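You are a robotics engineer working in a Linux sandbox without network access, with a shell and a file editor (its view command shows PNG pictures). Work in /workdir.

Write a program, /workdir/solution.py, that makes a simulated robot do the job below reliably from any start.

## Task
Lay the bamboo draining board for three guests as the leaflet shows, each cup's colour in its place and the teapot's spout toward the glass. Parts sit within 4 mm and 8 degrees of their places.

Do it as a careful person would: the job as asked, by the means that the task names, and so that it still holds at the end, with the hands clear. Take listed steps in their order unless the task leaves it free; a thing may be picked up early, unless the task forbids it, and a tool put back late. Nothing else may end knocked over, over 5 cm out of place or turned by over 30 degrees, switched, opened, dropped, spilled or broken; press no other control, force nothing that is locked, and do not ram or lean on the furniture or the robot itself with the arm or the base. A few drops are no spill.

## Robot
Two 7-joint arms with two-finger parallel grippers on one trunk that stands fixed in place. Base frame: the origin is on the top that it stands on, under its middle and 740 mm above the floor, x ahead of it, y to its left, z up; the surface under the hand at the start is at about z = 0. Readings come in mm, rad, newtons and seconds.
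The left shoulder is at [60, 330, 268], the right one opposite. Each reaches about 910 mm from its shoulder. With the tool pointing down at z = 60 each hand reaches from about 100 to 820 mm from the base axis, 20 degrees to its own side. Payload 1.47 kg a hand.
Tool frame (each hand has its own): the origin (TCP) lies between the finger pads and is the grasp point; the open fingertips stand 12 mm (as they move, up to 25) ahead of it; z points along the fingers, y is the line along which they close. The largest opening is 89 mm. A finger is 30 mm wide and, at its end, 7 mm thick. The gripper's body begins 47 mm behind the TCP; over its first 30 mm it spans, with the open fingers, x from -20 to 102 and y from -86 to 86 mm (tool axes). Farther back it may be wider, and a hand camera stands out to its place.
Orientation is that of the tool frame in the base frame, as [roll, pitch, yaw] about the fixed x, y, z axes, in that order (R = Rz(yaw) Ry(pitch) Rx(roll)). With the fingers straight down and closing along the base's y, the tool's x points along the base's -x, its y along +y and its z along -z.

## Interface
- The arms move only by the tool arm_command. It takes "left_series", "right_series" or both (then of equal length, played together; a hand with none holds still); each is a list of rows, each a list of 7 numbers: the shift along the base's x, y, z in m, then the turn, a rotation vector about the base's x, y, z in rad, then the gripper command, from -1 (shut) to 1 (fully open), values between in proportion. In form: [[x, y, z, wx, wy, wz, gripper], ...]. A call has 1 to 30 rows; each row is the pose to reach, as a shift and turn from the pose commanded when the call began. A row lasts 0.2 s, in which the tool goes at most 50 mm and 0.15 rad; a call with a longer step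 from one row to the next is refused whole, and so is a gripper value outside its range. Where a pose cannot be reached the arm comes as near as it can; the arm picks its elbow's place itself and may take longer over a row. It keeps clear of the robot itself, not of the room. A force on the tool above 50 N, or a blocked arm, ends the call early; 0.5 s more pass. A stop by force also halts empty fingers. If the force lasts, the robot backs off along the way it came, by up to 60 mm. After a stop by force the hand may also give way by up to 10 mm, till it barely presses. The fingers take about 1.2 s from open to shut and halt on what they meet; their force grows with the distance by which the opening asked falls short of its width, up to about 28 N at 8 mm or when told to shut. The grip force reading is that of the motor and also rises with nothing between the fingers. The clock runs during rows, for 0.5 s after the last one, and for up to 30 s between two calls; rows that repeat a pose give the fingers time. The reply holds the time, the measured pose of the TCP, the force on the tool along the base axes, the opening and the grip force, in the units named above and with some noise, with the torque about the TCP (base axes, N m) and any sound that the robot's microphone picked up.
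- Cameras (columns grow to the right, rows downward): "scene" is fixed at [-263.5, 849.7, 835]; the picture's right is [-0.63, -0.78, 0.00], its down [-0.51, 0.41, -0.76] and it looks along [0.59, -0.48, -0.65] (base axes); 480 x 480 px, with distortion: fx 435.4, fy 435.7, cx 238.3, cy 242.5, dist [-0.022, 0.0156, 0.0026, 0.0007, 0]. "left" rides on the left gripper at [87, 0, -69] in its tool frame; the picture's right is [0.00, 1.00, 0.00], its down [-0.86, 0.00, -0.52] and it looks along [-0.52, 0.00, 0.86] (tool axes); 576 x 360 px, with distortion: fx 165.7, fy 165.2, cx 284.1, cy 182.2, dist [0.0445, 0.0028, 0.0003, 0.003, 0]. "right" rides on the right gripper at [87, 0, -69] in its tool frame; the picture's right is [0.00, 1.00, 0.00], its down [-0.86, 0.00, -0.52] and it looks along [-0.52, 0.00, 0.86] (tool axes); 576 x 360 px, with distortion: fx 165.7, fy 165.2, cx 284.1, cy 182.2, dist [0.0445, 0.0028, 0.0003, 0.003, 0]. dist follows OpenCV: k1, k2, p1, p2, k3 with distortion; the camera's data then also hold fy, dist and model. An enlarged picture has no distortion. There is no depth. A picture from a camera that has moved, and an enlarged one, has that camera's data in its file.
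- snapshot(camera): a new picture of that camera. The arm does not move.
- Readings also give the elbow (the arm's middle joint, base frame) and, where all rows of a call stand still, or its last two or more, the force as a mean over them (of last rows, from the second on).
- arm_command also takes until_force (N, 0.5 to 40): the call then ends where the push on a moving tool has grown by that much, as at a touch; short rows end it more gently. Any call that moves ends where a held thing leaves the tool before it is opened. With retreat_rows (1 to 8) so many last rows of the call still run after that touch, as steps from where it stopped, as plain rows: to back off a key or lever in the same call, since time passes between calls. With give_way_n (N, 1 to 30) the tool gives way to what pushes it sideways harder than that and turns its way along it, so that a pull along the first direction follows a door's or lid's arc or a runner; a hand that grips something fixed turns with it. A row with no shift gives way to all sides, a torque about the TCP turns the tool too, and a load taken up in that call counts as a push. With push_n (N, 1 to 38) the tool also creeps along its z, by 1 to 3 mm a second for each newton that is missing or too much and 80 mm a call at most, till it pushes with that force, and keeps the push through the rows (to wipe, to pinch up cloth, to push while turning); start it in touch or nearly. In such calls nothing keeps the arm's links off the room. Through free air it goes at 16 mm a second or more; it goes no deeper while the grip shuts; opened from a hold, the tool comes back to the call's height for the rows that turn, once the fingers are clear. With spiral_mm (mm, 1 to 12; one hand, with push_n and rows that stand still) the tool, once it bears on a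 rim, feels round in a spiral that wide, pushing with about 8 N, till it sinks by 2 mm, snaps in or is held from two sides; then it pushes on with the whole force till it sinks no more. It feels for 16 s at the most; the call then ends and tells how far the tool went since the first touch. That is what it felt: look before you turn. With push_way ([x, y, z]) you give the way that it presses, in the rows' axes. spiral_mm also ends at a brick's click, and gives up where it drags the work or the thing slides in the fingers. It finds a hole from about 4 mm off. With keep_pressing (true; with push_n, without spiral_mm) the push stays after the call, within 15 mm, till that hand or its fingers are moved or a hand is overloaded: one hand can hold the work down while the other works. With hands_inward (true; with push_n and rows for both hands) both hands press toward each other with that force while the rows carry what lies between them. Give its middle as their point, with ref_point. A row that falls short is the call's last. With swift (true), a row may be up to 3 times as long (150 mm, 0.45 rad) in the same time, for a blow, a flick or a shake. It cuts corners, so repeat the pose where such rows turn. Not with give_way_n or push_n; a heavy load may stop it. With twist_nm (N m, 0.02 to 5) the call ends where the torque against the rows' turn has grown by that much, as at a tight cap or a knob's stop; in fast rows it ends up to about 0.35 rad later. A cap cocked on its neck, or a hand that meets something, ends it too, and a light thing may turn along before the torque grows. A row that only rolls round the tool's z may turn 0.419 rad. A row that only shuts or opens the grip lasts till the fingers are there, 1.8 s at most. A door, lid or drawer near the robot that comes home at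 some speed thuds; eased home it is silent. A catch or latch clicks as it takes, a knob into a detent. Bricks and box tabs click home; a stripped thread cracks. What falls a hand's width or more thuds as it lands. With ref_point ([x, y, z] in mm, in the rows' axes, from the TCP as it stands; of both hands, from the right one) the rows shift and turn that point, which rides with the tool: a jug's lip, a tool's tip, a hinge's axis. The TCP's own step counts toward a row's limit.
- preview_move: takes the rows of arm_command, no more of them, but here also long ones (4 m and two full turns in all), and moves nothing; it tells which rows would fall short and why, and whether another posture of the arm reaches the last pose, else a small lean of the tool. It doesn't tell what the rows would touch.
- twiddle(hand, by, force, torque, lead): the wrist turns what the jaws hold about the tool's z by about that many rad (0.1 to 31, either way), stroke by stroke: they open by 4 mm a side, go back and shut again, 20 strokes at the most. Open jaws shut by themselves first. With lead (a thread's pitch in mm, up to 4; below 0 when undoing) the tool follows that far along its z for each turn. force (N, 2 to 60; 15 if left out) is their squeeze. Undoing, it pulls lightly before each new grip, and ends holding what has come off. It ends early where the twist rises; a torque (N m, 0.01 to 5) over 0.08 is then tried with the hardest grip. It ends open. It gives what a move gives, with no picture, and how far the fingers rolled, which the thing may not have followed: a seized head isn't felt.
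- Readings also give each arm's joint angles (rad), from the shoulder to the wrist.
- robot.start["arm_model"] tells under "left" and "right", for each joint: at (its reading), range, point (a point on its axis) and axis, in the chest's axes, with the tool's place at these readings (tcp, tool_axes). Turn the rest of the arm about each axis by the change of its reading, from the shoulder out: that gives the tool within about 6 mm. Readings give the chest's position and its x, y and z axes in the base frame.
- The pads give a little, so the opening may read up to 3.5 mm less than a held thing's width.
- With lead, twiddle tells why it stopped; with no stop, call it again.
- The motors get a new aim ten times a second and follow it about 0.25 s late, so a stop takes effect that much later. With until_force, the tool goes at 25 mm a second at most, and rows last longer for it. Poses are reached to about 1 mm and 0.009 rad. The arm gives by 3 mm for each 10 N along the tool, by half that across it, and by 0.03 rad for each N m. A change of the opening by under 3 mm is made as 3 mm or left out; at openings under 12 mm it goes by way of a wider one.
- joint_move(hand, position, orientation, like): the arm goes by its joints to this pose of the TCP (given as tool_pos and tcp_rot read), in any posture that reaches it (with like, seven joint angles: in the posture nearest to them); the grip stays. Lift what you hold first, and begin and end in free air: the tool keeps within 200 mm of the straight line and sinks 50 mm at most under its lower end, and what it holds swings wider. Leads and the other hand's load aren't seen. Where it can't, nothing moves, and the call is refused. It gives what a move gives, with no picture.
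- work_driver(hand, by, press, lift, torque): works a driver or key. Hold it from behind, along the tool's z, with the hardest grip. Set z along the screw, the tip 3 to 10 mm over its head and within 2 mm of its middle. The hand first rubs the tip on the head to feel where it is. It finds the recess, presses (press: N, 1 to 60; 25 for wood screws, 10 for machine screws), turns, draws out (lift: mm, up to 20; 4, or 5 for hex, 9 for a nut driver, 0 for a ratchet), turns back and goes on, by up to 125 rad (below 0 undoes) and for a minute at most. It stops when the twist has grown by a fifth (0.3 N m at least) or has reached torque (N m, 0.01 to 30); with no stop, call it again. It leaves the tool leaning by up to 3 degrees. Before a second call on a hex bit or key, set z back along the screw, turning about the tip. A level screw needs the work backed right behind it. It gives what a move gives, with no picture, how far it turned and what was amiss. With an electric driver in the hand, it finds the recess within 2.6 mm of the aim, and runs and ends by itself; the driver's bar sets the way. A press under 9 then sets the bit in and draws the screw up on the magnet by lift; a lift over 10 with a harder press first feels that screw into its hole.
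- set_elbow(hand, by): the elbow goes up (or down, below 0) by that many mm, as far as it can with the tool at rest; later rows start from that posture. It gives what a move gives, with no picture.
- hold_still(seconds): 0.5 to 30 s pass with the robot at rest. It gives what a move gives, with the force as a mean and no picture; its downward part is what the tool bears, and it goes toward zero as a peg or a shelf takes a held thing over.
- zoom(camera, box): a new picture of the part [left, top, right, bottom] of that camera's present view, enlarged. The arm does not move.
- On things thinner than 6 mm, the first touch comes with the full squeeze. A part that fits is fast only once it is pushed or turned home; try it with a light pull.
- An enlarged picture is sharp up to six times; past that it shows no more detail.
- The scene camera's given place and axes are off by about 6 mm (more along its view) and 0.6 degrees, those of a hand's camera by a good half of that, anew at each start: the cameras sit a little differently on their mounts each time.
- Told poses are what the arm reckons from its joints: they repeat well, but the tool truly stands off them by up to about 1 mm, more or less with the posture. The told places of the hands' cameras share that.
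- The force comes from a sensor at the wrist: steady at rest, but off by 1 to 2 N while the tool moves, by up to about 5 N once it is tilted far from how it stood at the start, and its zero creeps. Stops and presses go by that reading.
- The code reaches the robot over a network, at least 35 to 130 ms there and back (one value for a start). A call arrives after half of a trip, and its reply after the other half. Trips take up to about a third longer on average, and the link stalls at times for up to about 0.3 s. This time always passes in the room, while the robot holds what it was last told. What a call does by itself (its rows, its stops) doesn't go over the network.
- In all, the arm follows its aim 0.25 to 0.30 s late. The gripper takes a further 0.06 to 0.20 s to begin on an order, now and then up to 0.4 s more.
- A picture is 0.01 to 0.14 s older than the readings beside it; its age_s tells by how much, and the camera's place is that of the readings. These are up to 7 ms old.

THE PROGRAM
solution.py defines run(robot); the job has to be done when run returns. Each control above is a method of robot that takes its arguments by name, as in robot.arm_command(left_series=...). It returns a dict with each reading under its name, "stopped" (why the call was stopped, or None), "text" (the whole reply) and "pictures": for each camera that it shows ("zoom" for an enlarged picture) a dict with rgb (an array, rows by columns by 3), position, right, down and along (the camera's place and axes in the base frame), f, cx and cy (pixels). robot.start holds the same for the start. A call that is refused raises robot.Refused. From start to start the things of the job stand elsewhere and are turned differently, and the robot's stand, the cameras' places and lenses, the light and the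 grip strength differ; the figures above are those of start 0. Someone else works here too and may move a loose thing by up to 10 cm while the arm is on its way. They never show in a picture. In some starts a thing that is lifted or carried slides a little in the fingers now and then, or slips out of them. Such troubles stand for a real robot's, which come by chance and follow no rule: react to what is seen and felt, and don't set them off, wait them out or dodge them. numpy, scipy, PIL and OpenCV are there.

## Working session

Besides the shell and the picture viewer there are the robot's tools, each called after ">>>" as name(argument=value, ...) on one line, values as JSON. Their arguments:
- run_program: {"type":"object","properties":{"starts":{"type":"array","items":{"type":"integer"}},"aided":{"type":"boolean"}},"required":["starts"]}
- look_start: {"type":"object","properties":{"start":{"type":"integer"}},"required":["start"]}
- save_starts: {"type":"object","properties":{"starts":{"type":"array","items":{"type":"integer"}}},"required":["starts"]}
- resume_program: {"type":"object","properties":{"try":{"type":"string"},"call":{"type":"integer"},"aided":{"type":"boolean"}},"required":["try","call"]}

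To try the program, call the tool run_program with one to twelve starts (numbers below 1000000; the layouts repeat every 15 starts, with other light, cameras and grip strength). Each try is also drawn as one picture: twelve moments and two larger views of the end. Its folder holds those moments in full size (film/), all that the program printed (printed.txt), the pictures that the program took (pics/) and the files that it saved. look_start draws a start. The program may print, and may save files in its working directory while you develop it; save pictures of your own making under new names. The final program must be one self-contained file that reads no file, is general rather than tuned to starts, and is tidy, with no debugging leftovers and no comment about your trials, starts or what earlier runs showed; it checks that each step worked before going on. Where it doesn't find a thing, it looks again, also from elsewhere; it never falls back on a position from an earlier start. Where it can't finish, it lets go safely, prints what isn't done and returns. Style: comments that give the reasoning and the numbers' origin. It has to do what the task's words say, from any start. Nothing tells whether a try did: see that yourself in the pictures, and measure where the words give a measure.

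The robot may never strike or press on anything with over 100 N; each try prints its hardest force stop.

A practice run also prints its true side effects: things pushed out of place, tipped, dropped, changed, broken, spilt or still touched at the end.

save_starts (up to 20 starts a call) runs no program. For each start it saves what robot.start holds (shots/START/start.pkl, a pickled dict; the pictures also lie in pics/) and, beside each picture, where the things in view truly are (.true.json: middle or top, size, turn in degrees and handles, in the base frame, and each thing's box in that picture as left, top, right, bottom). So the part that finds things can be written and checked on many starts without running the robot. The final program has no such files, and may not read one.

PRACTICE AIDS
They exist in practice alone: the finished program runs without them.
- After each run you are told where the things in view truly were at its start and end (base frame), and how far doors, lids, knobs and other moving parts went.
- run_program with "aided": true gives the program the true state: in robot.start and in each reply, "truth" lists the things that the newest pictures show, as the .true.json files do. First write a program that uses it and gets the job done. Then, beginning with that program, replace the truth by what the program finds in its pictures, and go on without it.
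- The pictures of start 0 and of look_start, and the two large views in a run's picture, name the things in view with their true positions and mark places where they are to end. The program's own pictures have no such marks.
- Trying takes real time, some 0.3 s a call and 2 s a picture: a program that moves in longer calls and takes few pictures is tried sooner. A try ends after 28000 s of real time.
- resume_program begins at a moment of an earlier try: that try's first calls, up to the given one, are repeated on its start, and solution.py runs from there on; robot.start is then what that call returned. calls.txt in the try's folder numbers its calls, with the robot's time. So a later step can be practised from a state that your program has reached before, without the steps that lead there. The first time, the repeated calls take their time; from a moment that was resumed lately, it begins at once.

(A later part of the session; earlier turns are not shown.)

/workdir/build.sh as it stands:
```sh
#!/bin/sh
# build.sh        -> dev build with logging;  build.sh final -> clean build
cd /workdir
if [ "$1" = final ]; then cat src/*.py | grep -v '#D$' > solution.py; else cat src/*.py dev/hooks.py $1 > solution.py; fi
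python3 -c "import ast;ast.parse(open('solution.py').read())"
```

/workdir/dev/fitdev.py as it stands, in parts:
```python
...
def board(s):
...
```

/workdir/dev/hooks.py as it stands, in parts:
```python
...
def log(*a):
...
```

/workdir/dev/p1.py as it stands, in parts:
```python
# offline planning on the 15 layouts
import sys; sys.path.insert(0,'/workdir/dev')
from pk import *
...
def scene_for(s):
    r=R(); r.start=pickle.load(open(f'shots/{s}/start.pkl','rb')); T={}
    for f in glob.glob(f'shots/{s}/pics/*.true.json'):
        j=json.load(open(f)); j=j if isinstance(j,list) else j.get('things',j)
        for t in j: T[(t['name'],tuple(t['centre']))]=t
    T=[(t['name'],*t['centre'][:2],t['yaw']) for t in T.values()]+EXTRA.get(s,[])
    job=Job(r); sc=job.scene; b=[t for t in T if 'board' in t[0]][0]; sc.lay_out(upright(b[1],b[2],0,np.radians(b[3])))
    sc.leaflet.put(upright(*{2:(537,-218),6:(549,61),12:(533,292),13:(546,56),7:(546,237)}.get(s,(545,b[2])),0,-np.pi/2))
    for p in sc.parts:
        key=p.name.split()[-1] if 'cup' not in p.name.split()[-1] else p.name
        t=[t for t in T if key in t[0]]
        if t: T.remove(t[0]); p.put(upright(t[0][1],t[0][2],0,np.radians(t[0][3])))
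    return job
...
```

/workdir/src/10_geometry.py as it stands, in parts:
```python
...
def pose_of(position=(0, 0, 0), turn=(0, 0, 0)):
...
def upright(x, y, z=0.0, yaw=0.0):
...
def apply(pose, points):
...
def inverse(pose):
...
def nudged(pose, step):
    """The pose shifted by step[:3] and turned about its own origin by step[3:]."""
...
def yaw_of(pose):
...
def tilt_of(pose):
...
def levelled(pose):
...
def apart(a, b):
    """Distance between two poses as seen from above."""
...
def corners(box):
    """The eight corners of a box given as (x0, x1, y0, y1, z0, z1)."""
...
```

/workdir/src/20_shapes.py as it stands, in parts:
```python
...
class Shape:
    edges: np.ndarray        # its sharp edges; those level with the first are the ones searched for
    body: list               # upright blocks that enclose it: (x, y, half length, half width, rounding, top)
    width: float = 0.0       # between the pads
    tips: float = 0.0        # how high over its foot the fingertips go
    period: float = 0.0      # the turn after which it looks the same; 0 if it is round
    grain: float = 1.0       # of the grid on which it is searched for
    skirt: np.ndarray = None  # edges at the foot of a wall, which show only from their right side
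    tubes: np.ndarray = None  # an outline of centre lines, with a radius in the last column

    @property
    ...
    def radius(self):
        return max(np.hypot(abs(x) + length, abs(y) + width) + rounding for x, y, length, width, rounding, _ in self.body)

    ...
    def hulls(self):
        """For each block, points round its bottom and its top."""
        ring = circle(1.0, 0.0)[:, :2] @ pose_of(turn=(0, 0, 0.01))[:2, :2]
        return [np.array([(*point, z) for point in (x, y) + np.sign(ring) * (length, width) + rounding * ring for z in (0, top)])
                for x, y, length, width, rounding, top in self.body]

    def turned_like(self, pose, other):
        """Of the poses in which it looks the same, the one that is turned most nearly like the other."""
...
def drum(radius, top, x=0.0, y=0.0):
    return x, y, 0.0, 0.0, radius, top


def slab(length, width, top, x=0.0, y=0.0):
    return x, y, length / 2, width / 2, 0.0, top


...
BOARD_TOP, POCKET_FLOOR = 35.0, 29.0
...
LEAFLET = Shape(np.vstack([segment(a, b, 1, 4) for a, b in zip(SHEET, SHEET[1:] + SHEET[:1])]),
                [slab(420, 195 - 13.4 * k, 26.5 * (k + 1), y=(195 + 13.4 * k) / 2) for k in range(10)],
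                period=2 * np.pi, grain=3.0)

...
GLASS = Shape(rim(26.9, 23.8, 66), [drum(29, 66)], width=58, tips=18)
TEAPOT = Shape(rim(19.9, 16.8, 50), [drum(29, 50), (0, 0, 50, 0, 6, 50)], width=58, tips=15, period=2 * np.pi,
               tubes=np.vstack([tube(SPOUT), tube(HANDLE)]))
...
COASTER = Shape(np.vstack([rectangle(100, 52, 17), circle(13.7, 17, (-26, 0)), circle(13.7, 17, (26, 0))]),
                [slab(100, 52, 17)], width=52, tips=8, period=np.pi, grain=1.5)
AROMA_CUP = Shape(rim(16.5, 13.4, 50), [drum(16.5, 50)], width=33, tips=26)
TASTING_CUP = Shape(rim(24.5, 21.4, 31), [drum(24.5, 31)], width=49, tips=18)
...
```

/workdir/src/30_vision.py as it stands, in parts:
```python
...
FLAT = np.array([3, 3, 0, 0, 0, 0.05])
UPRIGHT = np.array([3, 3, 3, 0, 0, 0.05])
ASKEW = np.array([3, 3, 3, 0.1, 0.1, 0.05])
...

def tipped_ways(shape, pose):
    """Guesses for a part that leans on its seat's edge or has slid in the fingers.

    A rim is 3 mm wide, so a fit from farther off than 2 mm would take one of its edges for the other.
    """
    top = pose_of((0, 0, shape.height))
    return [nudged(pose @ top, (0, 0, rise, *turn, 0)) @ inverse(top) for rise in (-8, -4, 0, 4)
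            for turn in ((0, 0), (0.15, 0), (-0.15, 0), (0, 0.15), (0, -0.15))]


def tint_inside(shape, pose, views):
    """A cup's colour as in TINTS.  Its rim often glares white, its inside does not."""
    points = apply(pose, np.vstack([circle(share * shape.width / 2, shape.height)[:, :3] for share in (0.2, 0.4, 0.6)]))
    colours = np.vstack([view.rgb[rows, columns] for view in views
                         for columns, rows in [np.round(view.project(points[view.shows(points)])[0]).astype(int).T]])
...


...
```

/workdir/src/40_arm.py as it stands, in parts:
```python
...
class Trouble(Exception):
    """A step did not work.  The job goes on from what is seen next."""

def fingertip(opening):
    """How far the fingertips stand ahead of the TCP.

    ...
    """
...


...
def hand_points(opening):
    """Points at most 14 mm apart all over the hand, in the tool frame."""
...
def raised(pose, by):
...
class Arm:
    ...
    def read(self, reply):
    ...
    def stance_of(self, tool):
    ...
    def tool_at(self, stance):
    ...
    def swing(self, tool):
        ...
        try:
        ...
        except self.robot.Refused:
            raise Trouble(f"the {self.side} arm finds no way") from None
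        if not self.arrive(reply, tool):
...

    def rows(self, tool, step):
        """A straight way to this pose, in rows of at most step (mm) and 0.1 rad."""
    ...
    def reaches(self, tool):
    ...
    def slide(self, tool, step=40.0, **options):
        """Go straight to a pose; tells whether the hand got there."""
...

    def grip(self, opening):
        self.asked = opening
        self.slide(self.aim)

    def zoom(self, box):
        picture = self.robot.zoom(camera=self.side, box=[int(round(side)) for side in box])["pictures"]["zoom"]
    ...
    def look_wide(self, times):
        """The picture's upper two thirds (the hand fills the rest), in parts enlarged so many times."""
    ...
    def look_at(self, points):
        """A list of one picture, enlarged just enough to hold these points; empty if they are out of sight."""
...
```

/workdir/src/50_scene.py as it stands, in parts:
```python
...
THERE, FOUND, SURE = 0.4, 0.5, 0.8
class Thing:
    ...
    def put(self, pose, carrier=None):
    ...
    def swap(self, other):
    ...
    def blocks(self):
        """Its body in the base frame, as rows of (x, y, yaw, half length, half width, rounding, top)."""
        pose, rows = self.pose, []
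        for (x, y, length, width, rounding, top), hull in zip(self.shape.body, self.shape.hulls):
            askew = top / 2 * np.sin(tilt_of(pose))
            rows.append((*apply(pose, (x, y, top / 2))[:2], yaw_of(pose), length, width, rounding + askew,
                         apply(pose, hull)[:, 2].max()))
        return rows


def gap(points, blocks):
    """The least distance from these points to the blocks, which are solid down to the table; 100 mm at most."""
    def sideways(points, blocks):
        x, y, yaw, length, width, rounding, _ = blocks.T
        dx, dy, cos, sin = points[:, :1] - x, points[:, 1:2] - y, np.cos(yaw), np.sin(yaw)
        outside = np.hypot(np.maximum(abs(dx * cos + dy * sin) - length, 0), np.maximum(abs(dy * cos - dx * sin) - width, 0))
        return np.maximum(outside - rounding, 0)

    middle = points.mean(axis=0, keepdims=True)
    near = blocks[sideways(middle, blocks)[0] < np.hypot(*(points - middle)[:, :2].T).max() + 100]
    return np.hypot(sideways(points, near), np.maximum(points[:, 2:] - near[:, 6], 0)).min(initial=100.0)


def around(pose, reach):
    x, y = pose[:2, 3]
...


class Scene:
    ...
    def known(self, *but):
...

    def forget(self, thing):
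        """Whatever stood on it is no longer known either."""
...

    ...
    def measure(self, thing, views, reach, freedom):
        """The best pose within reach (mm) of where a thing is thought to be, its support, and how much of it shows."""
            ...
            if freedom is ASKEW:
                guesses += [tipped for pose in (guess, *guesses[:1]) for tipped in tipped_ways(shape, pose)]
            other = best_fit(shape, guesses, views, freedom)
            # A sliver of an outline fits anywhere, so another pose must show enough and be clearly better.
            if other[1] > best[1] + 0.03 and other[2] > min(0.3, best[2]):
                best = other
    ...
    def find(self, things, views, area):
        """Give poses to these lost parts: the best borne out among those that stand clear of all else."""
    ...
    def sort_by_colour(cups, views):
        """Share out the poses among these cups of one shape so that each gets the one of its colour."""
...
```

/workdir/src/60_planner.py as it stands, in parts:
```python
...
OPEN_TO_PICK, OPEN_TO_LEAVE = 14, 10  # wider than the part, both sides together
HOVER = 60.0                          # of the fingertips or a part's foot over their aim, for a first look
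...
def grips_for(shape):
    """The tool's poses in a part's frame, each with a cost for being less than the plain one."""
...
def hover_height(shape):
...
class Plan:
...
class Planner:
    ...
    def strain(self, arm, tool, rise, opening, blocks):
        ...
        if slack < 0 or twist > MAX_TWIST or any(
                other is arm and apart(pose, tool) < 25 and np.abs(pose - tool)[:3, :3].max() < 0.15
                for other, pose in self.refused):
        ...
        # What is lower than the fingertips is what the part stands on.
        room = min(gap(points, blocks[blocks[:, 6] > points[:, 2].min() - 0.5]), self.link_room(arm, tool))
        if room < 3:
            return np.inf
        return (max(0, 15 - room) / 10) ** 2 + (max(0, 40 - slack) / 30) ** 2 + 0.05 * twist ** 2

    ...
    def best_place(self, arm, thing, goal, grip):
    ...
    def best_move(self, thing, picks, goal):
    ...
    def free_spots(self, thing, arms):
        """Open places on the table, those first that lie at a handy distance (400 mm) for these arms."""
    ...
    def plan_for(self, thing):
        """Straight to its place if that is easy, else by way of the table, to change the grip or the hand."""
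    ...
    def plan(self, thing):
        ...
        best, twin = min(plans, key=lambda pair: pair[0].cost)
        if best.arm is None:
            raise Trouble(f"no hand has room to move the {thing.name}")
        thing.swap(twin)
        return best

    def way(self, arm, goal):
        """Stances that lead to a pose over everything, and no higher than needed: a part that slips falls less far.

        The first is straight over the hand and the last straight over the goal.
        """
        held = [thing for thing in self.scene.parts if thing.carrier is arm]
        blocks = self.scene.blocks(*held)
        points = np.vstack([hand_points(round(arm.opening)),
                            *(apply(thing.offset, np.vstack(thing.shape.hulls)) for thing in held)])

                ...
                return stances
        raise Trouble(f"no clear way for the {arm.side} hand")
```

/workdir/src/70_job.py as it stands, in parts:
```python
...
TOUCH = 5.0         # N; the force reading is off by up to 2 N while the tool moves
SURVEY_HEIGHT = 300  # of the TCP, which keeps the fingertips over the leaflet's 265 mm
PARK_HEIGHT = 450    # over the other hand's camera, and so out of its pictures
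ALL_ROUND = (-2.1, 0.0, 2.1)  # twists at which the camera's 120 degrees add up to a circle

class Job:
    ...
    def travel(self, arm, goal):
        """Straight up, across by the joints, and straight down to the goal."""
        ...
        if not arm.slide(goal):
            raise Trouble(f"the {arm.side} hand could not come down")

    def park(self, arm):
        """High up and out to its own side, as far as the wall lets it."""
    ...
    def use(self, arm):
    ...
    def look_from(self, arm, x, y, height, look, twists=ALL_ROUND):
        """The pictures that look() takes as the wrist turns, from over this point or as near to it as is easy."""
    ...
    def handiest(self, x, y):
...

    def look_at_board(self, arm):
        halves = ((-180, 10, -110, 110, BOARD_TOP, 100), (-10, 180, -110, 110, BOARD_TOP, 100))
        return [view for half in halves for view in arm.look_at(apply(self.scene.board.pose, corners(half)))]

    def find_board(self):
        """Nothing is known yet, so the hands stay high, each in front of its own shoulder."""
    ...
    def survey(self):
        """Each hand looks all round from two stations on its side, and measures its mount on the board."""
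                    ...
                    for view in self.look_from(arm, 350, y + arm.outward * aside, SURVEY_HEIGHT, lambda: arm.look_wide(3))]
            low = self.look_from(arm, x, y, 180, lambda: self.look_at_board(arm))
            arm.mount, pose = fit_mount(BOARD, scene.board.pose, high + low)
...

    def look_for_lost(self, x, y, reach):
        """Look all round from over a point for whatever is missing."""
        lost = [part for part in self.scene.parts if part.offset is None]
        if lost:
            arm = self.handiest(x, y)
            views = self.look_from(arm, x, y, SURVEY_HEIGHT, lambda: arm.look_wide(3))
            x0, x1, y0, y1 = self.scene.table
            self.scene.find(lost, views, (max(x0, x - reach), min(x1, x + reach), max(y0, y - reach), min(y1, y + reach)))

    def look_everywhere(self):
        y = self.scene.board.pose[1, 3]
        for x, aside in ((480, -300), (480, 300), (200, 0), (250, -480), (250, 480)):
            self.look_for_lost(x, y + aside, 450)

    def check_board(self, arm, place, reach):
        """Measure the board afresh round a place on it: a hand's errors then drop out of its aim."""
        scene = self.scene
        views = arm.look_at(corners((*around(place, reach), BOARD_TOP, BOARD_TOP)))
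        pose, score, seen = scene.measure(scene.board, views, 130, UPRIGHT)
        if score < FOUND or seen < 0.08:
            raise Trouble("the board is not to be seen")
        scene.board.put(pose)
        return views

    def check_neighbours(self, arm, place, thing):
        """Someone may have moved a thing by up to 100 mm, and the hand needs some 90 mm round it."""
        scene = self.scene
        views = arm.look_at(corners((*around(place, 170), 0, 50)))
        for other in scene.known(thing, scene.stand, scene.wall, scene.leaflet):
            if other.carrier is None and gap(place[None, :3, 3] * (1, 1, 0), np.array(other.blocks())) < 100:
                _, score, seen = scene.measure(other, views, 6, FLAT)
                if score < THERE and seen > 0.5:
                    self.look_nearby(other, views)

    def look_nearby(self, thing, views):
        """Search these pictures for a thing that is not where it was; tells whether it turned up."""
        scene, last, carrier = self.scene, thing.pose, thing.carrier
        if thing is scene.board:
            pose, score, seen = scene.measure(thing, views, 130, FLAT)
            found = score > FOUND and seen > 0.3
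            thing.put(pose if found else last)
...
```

View /tmp/m.png

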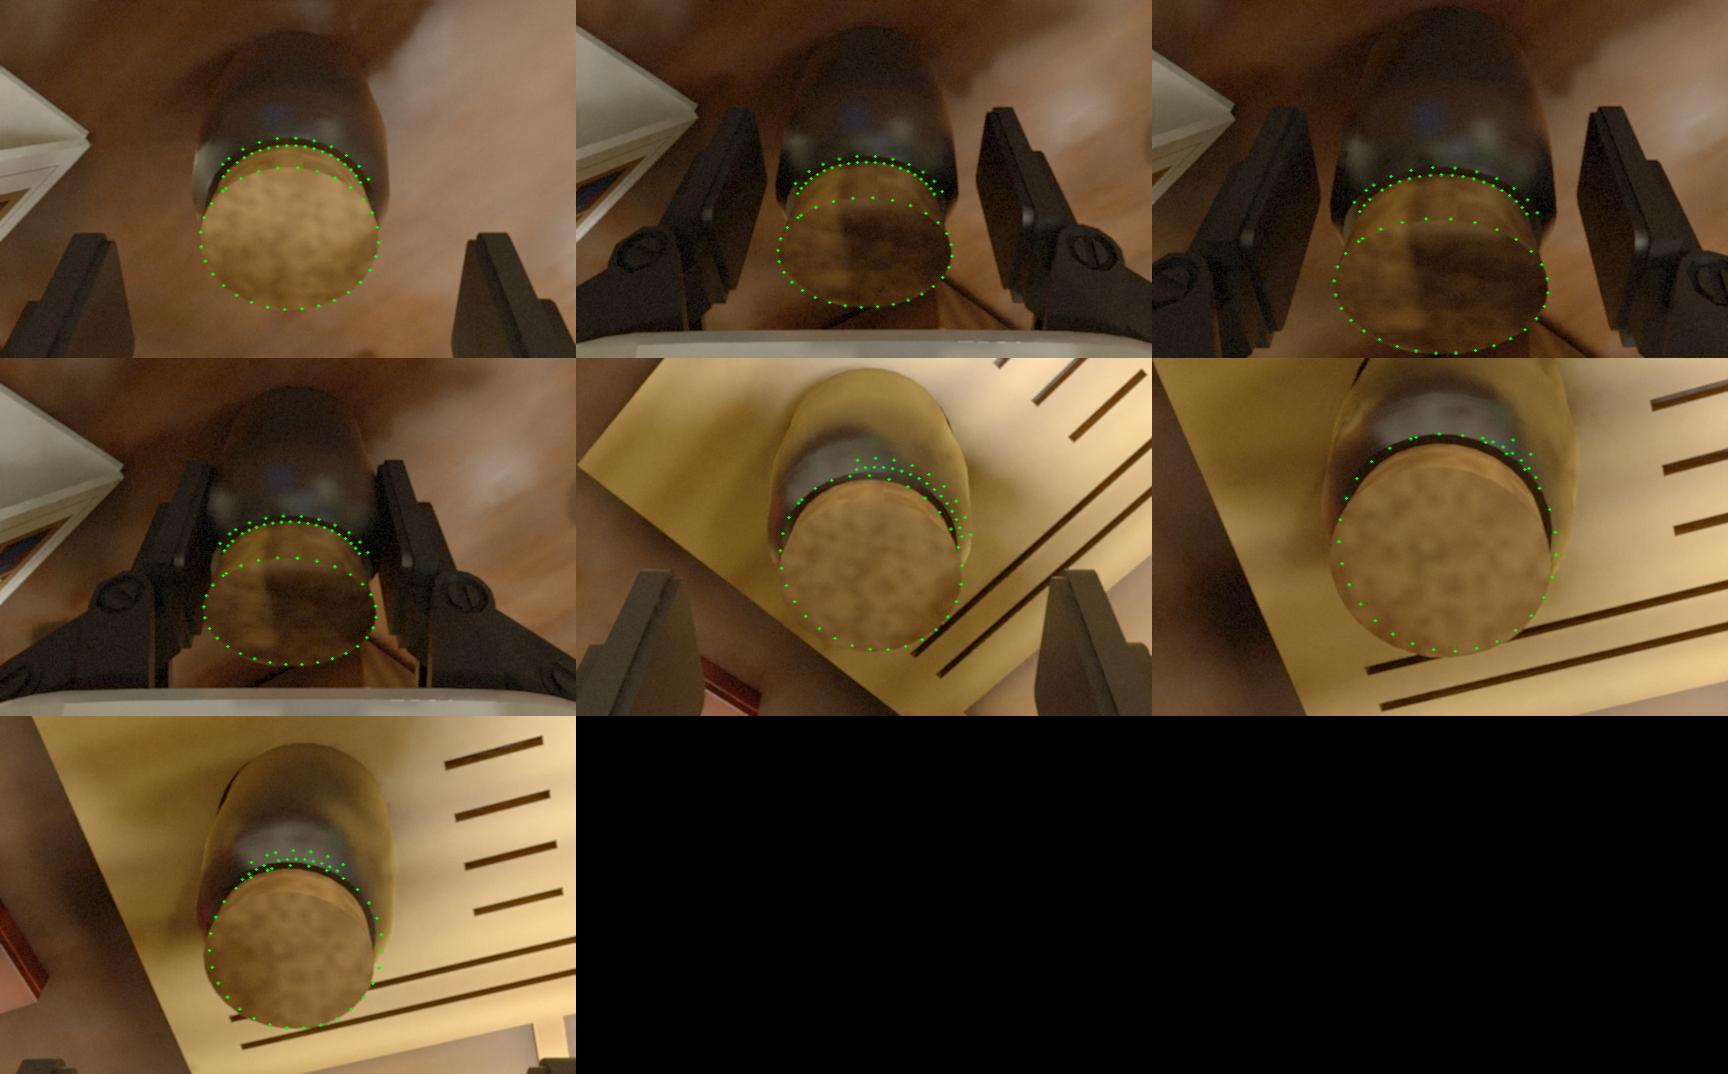

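```bash
cd /workdir && python3 - <<'E'
p='src/30_vision.py'; s=open(p).read()
old=s[s.index("def tipped_ways"):s.index("def tint_inside")]
new='''def tipped_ways(shape, pose, eye):
    """Guesses that look alike from this eye, for a part that leans on its seat's edge or has slid in the fingers.

    A rim is 3 mm wide, so a fit from farther off than 2 mm would take one of its edges for the other.
    """
    top = pose_of((0, 0, shape.edges[0, 2]))
    sight = eye - (pose @ top)[:3, 3]
    return [nudged(pose @ top, (*(sight * rise / sight[2]), *turn, 0)) @ inverse(top) for rise in (-8, -4, 0, 4, 8)
            for turn in ((0, 0), (0.15, 0), (-0.15, 0), (0, 0.15), (0, -0.15))]


'''
s=s.replace(old,new); open(p,'w').write(s)

p='src/40_arm.py'; s=open(p).read()
s=s.replace('''def fingertip(opening):''','''class OutOfReach(Trouble):
    pass


class NoRoom(Trouble):
    pass


def fingertip(opening):''',1)
s=s.replace('raise Trouble(f"the {self.side} arm finds no way") from None','raise OutOfReach(f"the {self.side} arm finds no way") from None')
open(p,'w').write(s)

p='src/50_scene.py'; s=open(p).read()
s=s.replace("tipped_ways(shape, pose)]","tipped_ways(shape, pose, views[0].eye)]")
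s=s.replace("if other[1] > best[1] + 0.03 and","if other[1] > best[1] + 0.08 and")
s=s.replace('''    def forget(self, thing):''','''    def lost(self):
        return [part for part in self.parts if part.offset is None]

    def loose(self):
        return [part for part in self.parts if part.offset is not None and part.carrier is None]

    def forget(self, thing):''')
open(p,'w').write(s)

p='src/60_planner.py'; s=open(p).read()
s=s.replace('''                other is arm and apart(pose, tool) < 25 and np.abs(pose - tool)[:3, :3].max() < 0.15''','''                other is arm and apart(pose, tool) < 25 and np.abs(pose - tool)[:3, :3].max() < 0.3''')
s=s.replace('''        return (max(0, 15 - room) / 10) ** 2 + (max(0, 40 - slack) / 30) ** 2 + 0.05 * twist ** 2''','''        # The robot keeps a wide berth of its other arm, and may refuse what comes near it.
        berth = min(np.hypot(*(points[:, :2] - other.shoulder[:2]).T).min() for other in self.arms if other is not arm)
        return ((max(0, 15 - room) / 10) ** 2 + (max(0, 40 - slack) / 30) ** 2
                + (max(0, 180 - berth) / 60) ** 2 + 0.05 * twist ** 2)''')
s=s.replace('''        if best.arm is None:
            raise Trouble(f"no hand has room to move the {thing.name}")
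        thing.swap(twin)
        return best
''','''        if best.arm is None:
            raise NoRoom(f"no hand has room to move the {thing.name}")
        thing.swap(twin)
        return best

    def plan_aside(self, thing):
        """To some open place on the table."""
        picks = self.picks(thing, levelled(thing.pose))
        for spot in self.free_spots(thing, [picks[0][1]]) if picks else []:
            best = self.best_move(thing, picks, spot)
            if best.arm is not None and apart(spot, thing.pose) > 80:
                return Plan(best.cost, best.arm, best.pick, spot)
        raise Trouble(f"no hand has room to move the {thing.name} aside")
''')
s=s.replace('''        blocks = self.scene.blocks(*held)
        points =''','''        # Someone may have moved a loose part by up to 100 mm, and a lost one may be anywhere, even on the board.
        unsure = [(*part.pose[:2, 3], 0, 0, 0, part.shape.radius + 100, part.points[:, 2].max()) for part in self.scene.loose()]
        unsure += [(0, 0, 0, 0, 0, 2000, BOARD_TOP + part.shape.height) for part in self.scene.lost()]
        blocks = np.vstack([self.scene.blocks(*held), *unsure])
        points =''')
s=s.replace('raise Trouble(f"no clear way for','raise OutOfReach(f"no clear way for')
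open(p,'w').write(s)

p='src/70_job.py'; s=open(p).read()
head=s[:s.index("    def look_for_lost")]
head=head.replace('''            raise Trouble(f"the {arm.side} hand could not come down")''','''            raise OutOfReach(f"the {arm.side} hand could not come down")''')
head=head.replace('''SURVEY_HEIGHT = 300 ''','''EMPTY = 4.0         # the opening of fingers that have shut on nothing
SURVEY_HEIGHT = 300 ''')
tail='''    def look_for_lost(self, x, y, reach):
        """Look all round from over a point for whatever is missing."""
        lost = self.scene.lost()
        if lost:
            arm = self.handiest(x, y)
            views = self.look_from(arm, x, y, SURVEY_HEIGHT, lambda: arm.look_wide(3))
            x0, x1, y0, y1 = self.scene.table
            self.scene.find(lost, views, (max(x0, x - reach), min(x1, x + reach), max(y0, y - reach), min(y1, y + reach)))

    def look_everywhere(self):
        y = self.scene.board.pose[1, 3]
        for x, aside in ((480, -300), (480, 300), (200, 0), (250, -480), (250, 480)):
            self.look_for_lost(x, y + aside, 450)

    def check_board(self, views):
        """Measure the board afresh: a hand's errors then drop out of its aim."""
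        scene = self.scene
        pose, score, seen = scene.measure(scene.board, views, 130, UPRIGHT)
        # From low down, the parts on it may leave too little in sight to tell anything.
        if seen > 0.25:
            if score < FOUND:
                raise Trouble("the board is not to be seen")
            scene.board.put(pose)

    def check_board_round(self, arm, place, reach):
        self.check_board(arm.look_at(corners((*around(place, reach), BOARD_TOP, BOARD_TOP))))

    def check_neighbours(self, arm, place, thing):
        """Someone may have moved a thing by up to 100 mm, and the hand needs some 90 mm round it."""
        scene = self.scene
        views = arm.look_at(corners((*around(place, 170), 0, 50)))
        for other in (scene.board, *scene.loose()):
            if other is not thing and gap(place[None, :3, 3] * (1, 1, 0), np.array(other.blocks())) < 100:
                _, score, seen = scene.measure(other, views, 6, FLAT)
                if score < THERE and seen > 0.5:
                    self.look_nearby(other, views)

    def look_nearby(self, thing, views):
        """Search these pictures for a thing that is not where it was; tells whether it turned up."""
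        scene, last, carrier = self.scene, thing.pose, thing.carrier
        if thing is scene.board:
            pose, score, seen = scene.measure(thing, views, 130, FLAT)
            found = score > FOUND and seen > 0.3
            thing.put(pose if found else last)
            return found
        thing.put(None)
        scene.find([thing], views, around(last, 140))
        if thing.offset is None:
            thing.put(last, carrier)
            return False
        return True

    def measure_close(self, arm, thing, freedom):
        points = thing.points
        return self.scene.measure(thing, arm.look_at(1.2 * points - 0.2 * points.mean(axis=0)), 12, freedom)

    def sight(self, arm, thing, freedom):
        """Measure a part from close by.  If it is gone, look for it, and have the step begun again."""
        pose, score, seen = self.measure_close(arm, thing, freedom)
        if score > THERE and seen > 0.25:
            thing.put(pose, thing.carrier)
            return
        x, y = thing.pose[:2, 3]
        if not self.look_nearby(thing, arm.look_wide(2)):
            self.scene.forget(thing)
            self.look_for_lost(x, y, 250)
        raise Trouble(f"the {thing.name} is not where it was")

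    def inspect(self):
        """Measure everything on the board from all round, and check the cups' colours."""
        scene = self.scene
        x, y = scene.board.pose[:2, 3]
        arm = self.handiest(x, y)
        views = self.look_from(arm, x, y, 220, lambda: self.look_at_board(arm, 3))
        self.check_board(views)
        for part in scene.parts:
            if part.carrier is not None:
                # Little shows of a part that bears another; how that one stands tells the rest.
                bears = any(other.carrier is part for other in scene.parts)
                pose, score, seen = scene.measure(part, views, 6, FLAT if bears else ASKEW)
                if seen > 0.7 and score > THERE:
                    part.put(pose, part.carrier)
                elif seen > 0.7:
                    scene.forget(part)
                log("  inspect", part.name, None if part.offset is None else (inverse(part.goal) @ part.pose)[:3, 3], part.is_home)  #D
        for shape in (AROMA_CUP, TASTING_CUP):
            scene.sort_by_colour([part for part in scene.parts if part.shape is shape and part.carrier is not None], views)

    # Handling a part.

    def approach(self, arm, tool, rise):
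        """Go to so far over a pose; one that the arm turns out not to reach is not planned again."""
        try:
            self.travel(arm, raised(tool, rise))
            if not arm.reaches(tool):
                raise OutOfReach(f"the {arm.side} hand does not reach down there")
        except OutOfReach:
            self.planner.refused.append((arm, tool))
            raise

    def lower(self, arm, tool):
        """Come down feeling for a touch; what is met on the way is left again at once."""
        if not arm.slide(tool, 5, until_force=TOUCH):
            log("  stopped", arm.stopped, (arm.pose - tool)[:3, 3])  #D
            arm.slide(raised(arm.aim, 20))
            raise Trouble(f"the {arm.side} hand met something")

    def pick(self, thing, plan):
        arm, shape, planned = plan.arm, thing.shape, levelled(thing.pose)
        grip, opening = inverse(planned) @ plan.pick, shape.width + OPEN_TO_PICK
        on_table = planned[2, 3] < 3 and tilt_of(thing.pose) < 0.03
        self.use(arm)
        # The fingers narrow before they set out and widen only over the part.
        arm.grip(min(arm.asked, opening))
        self.approach(arm, plan.pick, hover_height(shape))
        arm.grip(opening)
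        self.check_neighbours(arm, planned, thing)
        # Look from the hover, from just over the part, and with the fingers round it.
        for rise, freedom in ((shape.height - shape.tips + 10, FLAT), (0, UPRIGHT)):
            self.sight(arm, thing, freedom if on_table else ASKEW)
            tool = shape.turned_like(levelled(thing.pose), planned) @ grip
            if apart(tool, plan.pick) > 10 or self.planner.strain(arm, tool, 0, opening, self.scene.blocks(thing)) == np.inf:
                raise Trouble(f"things have moved round the {thing.name}")
            self.lower(arm, raised(tool, rise))
        self.sight(arm, thing, UPRIGHT if on_table else ASKEW)
        arm.grip(0)
        log("  gripped", arm.opening, "offset", (inverse(arm.pose) @ thing.pose)[:3, 3])  #D
        # The pads give, so the opening reads up to 3.5 mm short.
        if abs(arm.opening - (shape.width - 1.5)) > 4:
            arm.grip(opening)
            raise Trouble(f"the fingers did not close on the {thing.name} as they should")
        thing.put(thing.pose, arm)
        self.check_hold(thing)
        arm.slide(raised(arm.aim, 20), 7)
        self.check_hold(thing)

    def check_hold(self, thing):
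        """Measure how a part sits in the fingers, where it may have slid."""
        arm = thing.carrier
        pose, score, _ = self.measure_close(arm, thing, ASKEW)
        log("  hold", arm.opening, (inverse(arm.pose) @ pose)[:3, 3])  #D
        if score > THERE:
            thing.put(pose, arm)
        elif arm.opening < thing.shape.width - 5.5:
            raise Trouble(f"the {thing.name} has slipped")

    def goal_seen(self, thing, spot, reach):
        """Where the held part is to go, by a fresh look."""
        if spot is not None:
            return spot
        arm, base = thing.carrier, thing.base
        self.check_board_round(arm, thing.goal, reach)
        if base is not self.scene.board:
            pose, score, seen = self.scene.measure(base, arm.look_at(base.points), 3, FLAT)
            if seen > 0.5 and score < THERE:
                self.scene.forget(base)
                raise Trouble(f"the {base.name} is not where it was")
            if seen > 0.5 and score > 0.65:
                base.put(pose, base.carrier)
        return thing.goal

    def carry(self, thing, spot, sink):
        """Bring the held part over its goal, and after it if that has been moved meanwhile."""
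        arm, goal = thing.carrier, thing.goal if spot is None else spot
        for _ in range(4):
            strain, tool = self.planner.best_place(arm, thing, goal, inverse(thing.offset))
            if strain == np.inf:
                break
            try:
                self.approach(arm, tool, sink + HOVER)
            except OutOfReach:
                continue
            finally:
                self.check_hold(thing)
            planned, goal = goal, self.goal_seen(thing, spot, 150)
            self.check_neighbours(arm, goal, thing)
            if apart(planned, goal) < 10:
                return goal
        raise Trouble(f"the {arm.side} hand has no room to set the {thing.name} down")

    def place(self, thing, spot):
        """Set the held part into its seat, or down on this spot of the table."""
        arm, sink = thing.carrier, thing.sink if spot is None else 0
        goal = self.carry(thing, spot, sink)

        def aim(rise):
            return raised(thing.shape.turned_like(goal, thing.pose) @ inverse(thing.offset), rise)

        self.lower(arm, aim(sink + 5))
        for attempt in range(4):
            self.check_hold(thing)
            goal = self.goal_seen(thing, spot, 110)
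            arm.slide(aim(sink + 2))
            log("  over", (inverse(goal) @ thing.pose)[:3, 3], "tool err", (arm.pose - arm.aim)[:3, 3])  #D
            arm.slide(aim(-8), 2, until_force=TOUCH - 1)
            log("  down", (inverse(goal) @ thing.pose)[:3, 3], bool(arm.stopped))  #D
            if attempt > 0 and thing.pose[2, 3] - goal[2, 3] > 3:
                # Twice on the seat's edge: the aim is off by more than the play, so feel round for the seat.
                arm.slide(arm.aim, push_n=6, spiral_mm=4, push_way=[0, 0, -1])
                log("  spiral", (inverse(goal) @ thing.pose)[:3, 3], arm.reply["text"][:500])  #D
            if thing.pose[2, 3] - goal[2, 3] < 3 or attempt == 3:
                break
            arm.slide(raised(arm.aim, 5))
        self.let_go(thing, goal, spot is None)

    def let_go(self, thing, goal, on_base):
        arm, shape = thing.carrier, thing.shape
        pose = shape.turned_like(thing.pose, goal)
        arm.grip(shape.width + OPEN_TO_LEAVE)
        thing.put(pose, thing.base if on_base else None)
        # Slowly, in case the part clings to a pad.
        arm.slide(raised(arm.aim, shape.height - shape.tips + 15), 12)
        if on_base:
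            self.check_board_round(arm, goal, 110)
        self.sight(arm, thing, ASKEW)
        log("  left", (inverse(thing.goal if on_base else goal) @ thing.pose)[:3, 3], "home", thing.is_home)  #D

    def free_hand(self, thing):
        """After trouble with a part in the hand: set it down on the table, or find where it fell."""
        arm = thing.carrier
        for spot in self.planner.free_spots(thing, [arm]):
            arm.grip(0)
            if arm.opening < EMPTY:
                x, y = thing.pose[:2, 3]
                self.scene.forget(thing)
                self.look_for_lost(x, y, 300)
                if any(part.carrier is not None for part in self.scene.parts):
                    self.inspect()
                return
            try:
                return self.place(thing, spot)
            except Trouble as trouble:
                log("TROUBLE (free_hand)", trouble)  #D
                if thing.carrier is not arm:
                    return
        # No spot will do, so let it down on whatever is below.
        arm.slide(raised(arm.aim, -thing.pose[2, 3] - 5), 5, until_force=TOUCH)
        self.let_go(thing, thing.pose, False)

    def move(self, thing, plan):
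        log(thing.name, "plan", plan.cost, plan.arm.side, plan.arm.stance_of(plan.pick), None if plan.spot is None else plan.spot[:2, 3])  #D
        try:
            self.pick(thing, plan)
            self.place(thing, plan.spot)
        except Trouble as trouble:
            log("TROUBLE (move)", trouble)  #D
            if thing.carrier is plan.arm:
                self.free_hand(thing)
            raise

    def advance(self, thing):
        """Do the one thing that brings this part nearer to its place."""
        scene, planner = self.scene, self.planner
        # Parts that are up on the board or on another, but not in their places; the uppermost first.
        strays = [part for part in reversed(scene.parts)
                  if part is not thing and part.offset is not None and part.pose[2, 3] > 10 and not part.is_home]
        if thing.offset is None:
            self.look_everywhere()
        elif strays:
            self.move(strays[0], planner.plan_aside(strays[0]))
        else:
            try:
                plan = planner.plan(thing)
            except NoRoom:
                others = [part for part in scene.loose() if part is not thing and apart(part.pose, thing.pose) < 150]
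                if not others:
                    raise
                thing = min(others, key=lambda part: apart(part.pose, thing.pose))
                plan = planner.plan_aside(thing)
            self.move(thing, plan)

    def lay_parts(self):
        """Work on the first part that is not in its place; after any trouble, go on from what is then seen."""
        tries = dict.fromkeys(self.scene.parts, 0)
        while waiting := [part for part in self.scene.parts if not part.is_home]:
            thing = waiting[0]
            tries[thing] += 4 if thing.offset is None else 1
            if tries[thing] > TRIES:
                raise Trouble(f"giving up on the {thing.name}")
            try:
                self.advance(thing)
            except Trouble as trouble:
                print(trouble)
                log("TROUBLE", trouble)  #D

    def work(self):
        self.find_board()
        self.survey()
        self.look_everywhere()
        for _ in range(3):
            self.lay_parts()
            self.inspect()
            if all(part.is_home for part in self.scene.parts):
                break

    def retire(self):
        for arm in self.arms:
            try:
                self.park(arm)
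            except Trouble:
                arm.slide(raised(arm.aim, max(0, SURVEY_HEIGHT - arm.aim[2, 3])))


def run(robot):
    job = Job(robot)
    try:
        job.work()
    except Trouble as trouble:
        print(trouble)
    job.retire()
    undone = [part.name for part in job.scene.parts if not part.is_home]
    print("Not done: " + ", ".join(undone) if undone else "The board is laid.")
'''
head=head.replace('''    def look_at_board(self, arm):
        halves = ((-180, 10, -110, 110, BOARD_TOP, 100), (-10, 180, -110, 110, BOARD_TOP, 100))
        return [view for half in halves for view in arm.look_at(apply(self.scene.board.pose, corners(half)))]
''','''    def look_at_board(self, arm, count):
        """In so many pictures side by side."""
        cuts = np.linspace(-175, 175, count + 1)
        return [view for left, right in zip(cuts, cuts[1:]) for view in arm.look_at(
            apply(self.scene.board.pose, corners((left - 10, right + 10, -110, 110, BOARD_TOP, 100))))]
''').replace("lambda: self.look_at_board(arm))","lambda: self.look_at_board(arm, 2))")
head=head.replace("ALL_ROUND = (","TRIES = 12           # for one part\nALL_ROUND = (")
open(p,'w').write(head+tail)
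p='src/40_arm.py'; s=open(p).read()
s=s.replace('''    def grip(self, opening):
        self.asked = opening
        self.slide(self.aim)
''','''    def grip(self, opening):
        self.asked = opening
        if abs(opening - self.opening) > 1:
            self.slide(self.aim)
''')
open(p,'w').write(s)
E
./build.sh && python3 dev/p1.py 11 && cat > /tmp/d.py <<'E'
import sys; sys.path.insert(0,'/workdir/dev')
from p1 import *
for s,xy in ((3,(289,463)),(10,(167,297))):
    job=scene_for(s); sc=job.scene; pl=job.planner
    for a in job.arms: a.aim=a.pose=a.tool_at((330,0,450,0,0)); a.opening=66
    for p in sc.parts[:6]: p.put(p.goal,p.base)
    c=[p for p in sc.parts if p.shape is COASTER]
    t=min(c,key=lambda p:apart(p.pose,upright(*xy))); t.swap(c[2])
    for p in c[:2]: p.put(p.goal,p.base)
    picks=pl.picks(c[2],c[2].pose)
    for cost,arm,grip,tool in picks[:8]: print(s,round(cost,2),arm.side,arm.stance_of(tool).round(2),grip[:3,3].round(),round(pl.best_place(arm,c[2],c[2].goal,grip)[0],2))
    P=pl.plan_for(c[2]); print(P.cost,P.spot is None)
E
python3 /tmp/d.py
```

```text
11 6s jar:l0.0 res:l0.0 gla:l0.0 tea:l0.2 sie:r0.0 lid:l0.0 coa:l2.2L0.17 coa:l0.1h140 coa:l2.7L0.35h140 aro:r0.8 aro:l1.2 aro:l0.0 tas:r0.6h140 tas:r0.0 tas:r0.0v
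3 0.08 left [264.99   0.53  30.54   1.24   0.  ] [-0.  0. 31.] 0.63
3 0.53 left [271.04   0.59  30.54   1.18   0.  ] [-17.   0.  31.] 0.68
3 0.55 left [259.92   0.46  30.54   1.3    0.  ] [17.  0. 31.] 0.41
3 1.1 left [2.6515e+02 5.3000e-01 3.2750e+01 1.2400e+00 1.7000e-01] [-0.  0. 33.] 0.64
3 1.1 left [ 2.6484e+02  5.2000e-01  3.2750e+01  1.2400e+00 -1.7000e-01] [ 0.  0. 33.] 0.56
3 1.55 left [2.7122e+02 5.9000e-01 3.2750e+01 1.1800e+00 1.7000e-01] [-17.   0.  33.] 0.36
3 1.55 left [ 2.7086e+02  5.8000e-01  3.2750e+01  1.1800e+00 -1.7000e-01] [-17.   0.  33.] 0.63
3 1.57 left [2.6005e+02 4.7000e-01 3.2750e+01 1.3000e+00 1.7000e-01] [17.  0. 33.] 0.65
0.7093542235776823 True
10 3.24 left [114.56  -0.29  35.02   0.29   0.52] [-3.  0. 35.] 0.59
10 3.59 left [130.93  -0.26  35.02   0.26   0.52] [-20.   0.  35.] 0.31
10 4.07 left [129.68  -0.26  34.32   0.26   0.35] [-18.   0.  34.] 0.2
10 4.12 right [ 6.3916e+02  1.3700e+00  3.2750e+01 -1.3700e+00  1.7000e-01] [-17.   0.  33.] 0.08
10 4.34 right [ 6.3932e+02  1.3700e+00  3.4320e+01 -1.3700e+00  3.5000e-01] [-18.   0.  34.] 0.02
10 4.41 left [146.18  -0.23  34.32   0.23   0.35] [-35.   0.  34.] 0.22
10 4.41 right [642.58   1.35  30.54  -1.35   0.  ] [-34.   0.  31.] 0.02
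10 4.64 right [639.07   1.38  30.54  -1.38   0.  ] [-17.   0.  31.] 0.41
3.835639084799631 True
```

```bash
cd /workdir && cat > /tmp/d.py <<'E'
import sys; sys.path.insert(0,'/workdir/dev')
from p1 import *
for s,xy in ((3,(498,347)),):
    job=scene_for(s); sc=job.scene; pl=job.planner
    for p in sc.parts[:6]: p.put(p.goal,p.base)
    c=[p for p in sc.parts if p.shape is COASTER]
    t=min(c,key=lambda p:apart(p.pose,upright(*xy))); t.swap(c[2])
    for p in c[:2]: p.put(p.goal,p.base)
    for cost,grip in grips_for(COASTER):
      if cost<2.5:
        for turn in (0,np.pi):
            tool=c[2].pose@upright(0,0,0,turn)@grip
            pts=apply(tool,hand_points(66))
            print(round(cost,1),grip[:3,3].round(),job.arms[0].stance_of(tool).round(2).tolist(),{th.name:round(gap(pts,np.array(th.blocks())),1) for th in sc.known(c[2]) if gap(pts,np.array(th.blocks()))<20})
E
python3 /tmp/d.py
```

```text
0.0 [-0.  0. 31.] [438.53, 0.04, 30.54, -1.73, 0.0] {'board': np.float64(14.6), 'leaflet': np.float64(0.0)}
0.0 [-0.  0. 31.] [438.53, 0.04, 30.54, 1.41, 0.0] {'board': np.float64(14.6), 'leaflet': np.float64(0.0)}
0.5 [17.  0. 31.] [441.57, 0.08, 30.54, -1.77, 0.0] {'board': np.float64(18.6), 'leaflet': np.float64(0.0)}
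0.5 [17.  0. 31.] [436.13, 0.0, 30.54, 1.45, 0.0] {'board': np.float64(13.1), 'leaflet': np.float64(0.0)}
0.5 [-17.   0.  31.] [436.13, 0.0, 30.54, -1.69, 0.0] {'board': np.float64(13.1), 'leaflet': np.float64(0.0)}
0.5 [-17.   0.  31.] [441.57, 0.08, 30.54, 1.37, 0.0] {'board': np.float64(18.6), 'leaflet': np.float64(0.0)}
1.8 [34.  0. 31.] [445.24, 0.11, 30.54, -1.81, 0.0] {'leaflet': np.float64(0.0)}
1.8 [34.  0. 31.] [434.38, -0.04, 30.54, 1.49, 0.0] {'board': np.float64(11.6), 'leaflet': np.float64(0.0)}
1.8 [-34.   0.  31.] [434.38, -0.04, 30.54, -1.65, 0.0] {'board': np.float64(11.6), 'leaflet': np.float64(0.0)}
1.8 [-34.   0.  31.] [445.24, 0.11, 30.54, 1.33, 0.0] {'leaflet': np.float64(0.0)}
1.0 [-0.  0. 33.] [438.45, 0.04, 32.75, -1.73, 0.17] {'board': np.float64(14.5), 'leaflet': np.float64(0.0)}
1.0 [-0.  0. 33.] [438.61, 0.04, 32.75, 1.41, 0.17] {'board': np.float64(14.5), 'leaflet': np.float64(0.0)}
1.5 [17.  0. 33.] [441.48, 0.08, 32.75, -1.77, 0.17] {'board': np.float64(18.2), 'leaflet': np.float64(0.0)}
1.5 [17.  0. 33.] [436.19, 0.0, 32.75, 1.45, 0.17] {'board': np.float64(13.1), 'leaflet': np.float64(0.0)}
1.5 [-17.   0.  33.] [436.07, -0.0, 32.75, -1.69, 0.17] {'board': np.float64(13.0), 'leaflet': np.float64(0.0)}
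1.5 [-17.   0.  33.] [441.67, 0.08, 32.75, 1.37, 0.17] {'board': np.float64(18.3), 'leaflet': np.float64(0.0)}
1.0 [ 0.  0. 33.] [438.61, 0.04, 32.75, -1.73, -0.17] {'board': np.float64(14.5), 'leaflet': np.float64(0.0)}
1.0 [ 0.  0. 33.] [438.45, 0.04, 32.75, 1.41, -0.17] {'board': np.float64(14.5), 'leaflet': np.float64(0.0)}
1.5 [17.  0. 33.] [441.67, 0.08, 32.75, -1.77, -0.17] {'board': np.float64(18.3), 'leaflet': np.float64(0.0)}
1.5 [17.  0. 33.] [436.07, -0.0, 32.75, 1.45, -0.17] {'board': np.float64(13.0), 'leaflet': np.float64(0.0)}
1.5 [-17.   0.  33.] [436.19, 0.0, 32.75, -1.69, -0.17] {'board': np.float64(13.1), 'leaflet': np.float64(0.0)}
1.5 [-17.   0.  33.] [441.48, 0.08, 32.75, 1.37, -0.17] {'board': np.float64(18.2), 'leaflet': np.float64(0.0)}
2.1 [-1.  0. 34.] [438.33, 0.04, 34.32, -1.73, 0.35] {'board': np.float64(14.5), 'leaflet': np.float64(0.0)}
2.1 [-1.  0. 34.] [438.74, 0.04, 34.32, 1.41, 0.35] {'board': np.float64(14.6), 'leaflet': np.float64(0.0)}
2.1 [ 1.  0. 34.] [438.74, 0.04, 34.32, -1.73, -0.35] {'board': np.float64(14.6), 'leaflet': np.float64(0.0)}
2.1 [ 1.  0. 34.] [438.33, 0.04, 34.32, 1.41, -0.35] {'board': np.float64(14.5), 'leaflet': np.float64(0.0)}
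```

```bash
cd /workdir && python3 - <<'E'
p='src/20_shapes.py'; s=open(p).read()
s=s.replace("# upright blocks that enclose it: (x, y, half length, half width, rounding, top)","# blocks that enclose it: (x, y, half length, half width, rounding, top, slant toward y)")
s=s.replace("for x, y, length, width, rounding, _ in self.body)","for x, y, length, width, rounding, *_ in self.body)")
s=s.replace('''        return [np.array([(*point, z) for point in (x, y) + np.sign(ring) * (length, width) + rounding * ring for z in (0, top)])
                for x, y, length, width, rounding, top in self.body]''','''        return [np.array([(u, v + slant * z, z) for u, v in (x, y) + np.sign(ring) * (length, width) + rounding * ring
                          for z in (0, top)]) for x, y, length, width, rounding, top, slant in self.body]''')
s=s.replace("    return x, y, 0.0, 0.0, radius, top","    return x, y, 0.0, 0.0, radius, top, 0.0")
s=s.replace('''def slab(length, width, top, x=0.0, y=0.0):
    return x, y, length / 2, width / 2, 0.0, top''','''def slab(length, width, top, x=0.0, y=0.0, slant=0.0):
    return x, y, length / 2, width / 2, 0.0, top, slant''')
s=s.replace('''                [slab(420, 195 - 13.4 * k, 26.5 * (k + 1), y=(195 + 13.4 * k) / 2) for k in range(10)],
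                period=2 * np.pi, grain=3.0)''','''                [slab(420, 196, 265, y=97, slant=134 / 265)], period=2 * np.pi, grain=3.0)''')
s=s.replace("(0, 0, 50, 0, 6, 50)]","slab(112, 12, 50)]")
open(p,'w').write(s)
p='src/50_scene.py'; s=open(p).read()
s=s.replace('as rows of (x, y, yaw, half length, half width, rounding, top).','as rows like those of Shape.body with the yaw added.')
s=s.replace('''        for (x, y, length, width, rounding, top), hull in zip''','''        for (x, y, length, width, rounding, top, slant), hull in zip''')
s=s.replace('''            rows.append((*apply(pose, (x, y, top / 2))[:2], yaw_of(pose), length, width, rounding + askew,
                         apply(pose, hull)[:, 2].max()))''','''            rows.append((*apply(pose, (x, y, top / 2))[:2], length, width, rounding + askew,
                         apply(pose, hull)[:, 2].max(), slant, yaw_of(pose)))''')
old=s[s.index("    def sideways(points"):s.index("def around")]
new='''    def sideways(points, blocks):
        x, y, length, width, rounding, _, slant, yaw = blocks.T
        dx, dy, cos, sin = points[:, :1] - x, points[:, 1:2] - y, np.cos(yaw), np.sin(yaw)
        along, across = dx * cos + dy * sin, dy * cos - dx * sin - slant * points[:, 2:]
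        return np.maximum(np.hypot(np.maximum(abs(along) - length, 0), np.maximum(abs(across) - width, 0)) - rounding, 0)

    middle = points.mean(axis=0, keepdims=True)
    near = blocks[sideways(middle, blocks)[0] < np.linalg.norm(points - middle, axis=1).max() + 100]
    return np.hypot(sideways(points, near), np.maximum(points[:, 2:] - near[:, 5], 0)).min(initial=100.0)


'''
s=s.replace(old,new)
open(p,'w').write(s)
p='src/60_planner.py'; s=open(p).read()
s=s.replace("blocks[blocks[:, 6] > points","blocks[blocks[:, 5] > points")
s=s.replace("[(*part.pose[:2, 3], 0, 0, 0, part.shape.radius + 100, part.points[:, 2].max()) for part in self.scene.loose()]","[drum(part.shape.radius + 100, part.points[:, 2].max(), *part.pose[:2, 3]) for part in self.scene.loose()]")
s=s.replace("[(0, 0, 0, 0, 0, 2000, BOARD_TOP + part.shape.height) for part","[drum(2000, BOARD_TOP + part.shape.height) for part")
s=s.replace("np.vstack([self.scene.blocks(*held), *unsure])","np.vstack([self.scene.blocks(*held), *((*block, 0) for block in unsure)])")
open(p,'w').write(s)
p='dev/p1.py'; s=open(p).read()
s=s.replace("{2:(537,-218),","{3:(547.5,160),5:(547.5,-140),10:(549,19),11:(548,160),2:(537,-218),")
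open(p,'w').write(s)
E
./build.sh; (python3 dev/p1.py 0 1 2 3 4 5 6 > /tmp/a.txt 2>&1 &) ; python3 dev/p1.py 7 8 9 10 11 12 13 14 > /tmp/b.txt 2>&1; sleep 15; cat /tmp/a.txt /tmp/b.txt | sed 's/ [a-z]*:[lr]0\.[0-9]\(h140\)\? / . /g; s/ [a-z]*:[lr]0\.[0-9]\(h140\)\? / . /g'
```

```text
0 20s . . . . . . coa:l4.6L0.52 coa:l2.3L0.35 . aro:l2.1L0.17 aro:r1.4h140 . tas:r3.0h140 . tas:r0.0
1 6s . res:l0.0v . . . . . coa:l2.1L0.17 coa:r3.1L0.17h140 . . . . . tas:l0.0
2 5s . . . . . . . . coa:l4.4h140 . . aro:r1.0L0.17 . tas:r1.4L0.17 tas:r1.3L0.17
3 6s . res:l1.0L0.17 gla:l1.6L0.17h140 . . . coa:l2.6L0.35 . coa:l1.2h140 . . . . . tas:r0.0
4 6s . res:l1.1L0.17h140 gla:r2.6L0.35 tea:l0.1h155 . . . . coa:r3.9h140 . . . tas:l1.8 . tas:r0.7
5 5s . . . tea:r1.1 . . . . coa:l1.6h140 . . aro:r1.1L0.17 . . tas:r2.0L0.17
6 7s . res:l2.1L0.35 gla:r2.0L0.17 tea:l0.3v sie:r2.3L0.35 . . . coa:r1.2 . aro:r2.2L0.35h245v aro:l1.3 . . tas:r0.0
7 7s . . . . . . coa:l2.3L0.17 coa:l2.4L0.35 coa:l0.7v aro:l1.0 . . tas:l1.6L0.17 . tas:r0.0
8 6s . res:r1.6 . . . . . . coa:l2.0L-0.17h140 aro:l1.1 . . . tas:l2.0 tas:r0.0
9 6s . res:l1.3L0.17 . . . . coa:l2.2L0.17 . coa:l2.6L0.35h140 aro:l1.2L0.17 . . . . tas:r0.0
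10 6s . . gla:r2.1L0.35 . . . . . coa:l3.8L0.52h350 . . . tas:r2.9L0.35 . tas:l0.6
11 7s . . . . . . coa:l2.2L0.17 . coa:l2.7L0.35h140 . aro:l1.2 . . . tas:r0.0h170
12 6s . . . tea:l1.2L0.17 . lid:l0.0v . . . aro:l2.4L0.35 . . . . tas:r0.0
13 6s . . gla:r1.0L0.17 . . . . . coa:l4.0L-0.52 aro:r1.0h140 . . . . tas:r1.1L0.17h170
14 6s . . gla:r3.1L0.52 . . . coa:r1.7 . coa:l3.5L-0.52h140 . . . tas:r0.4h155 . tas:r0.0
```

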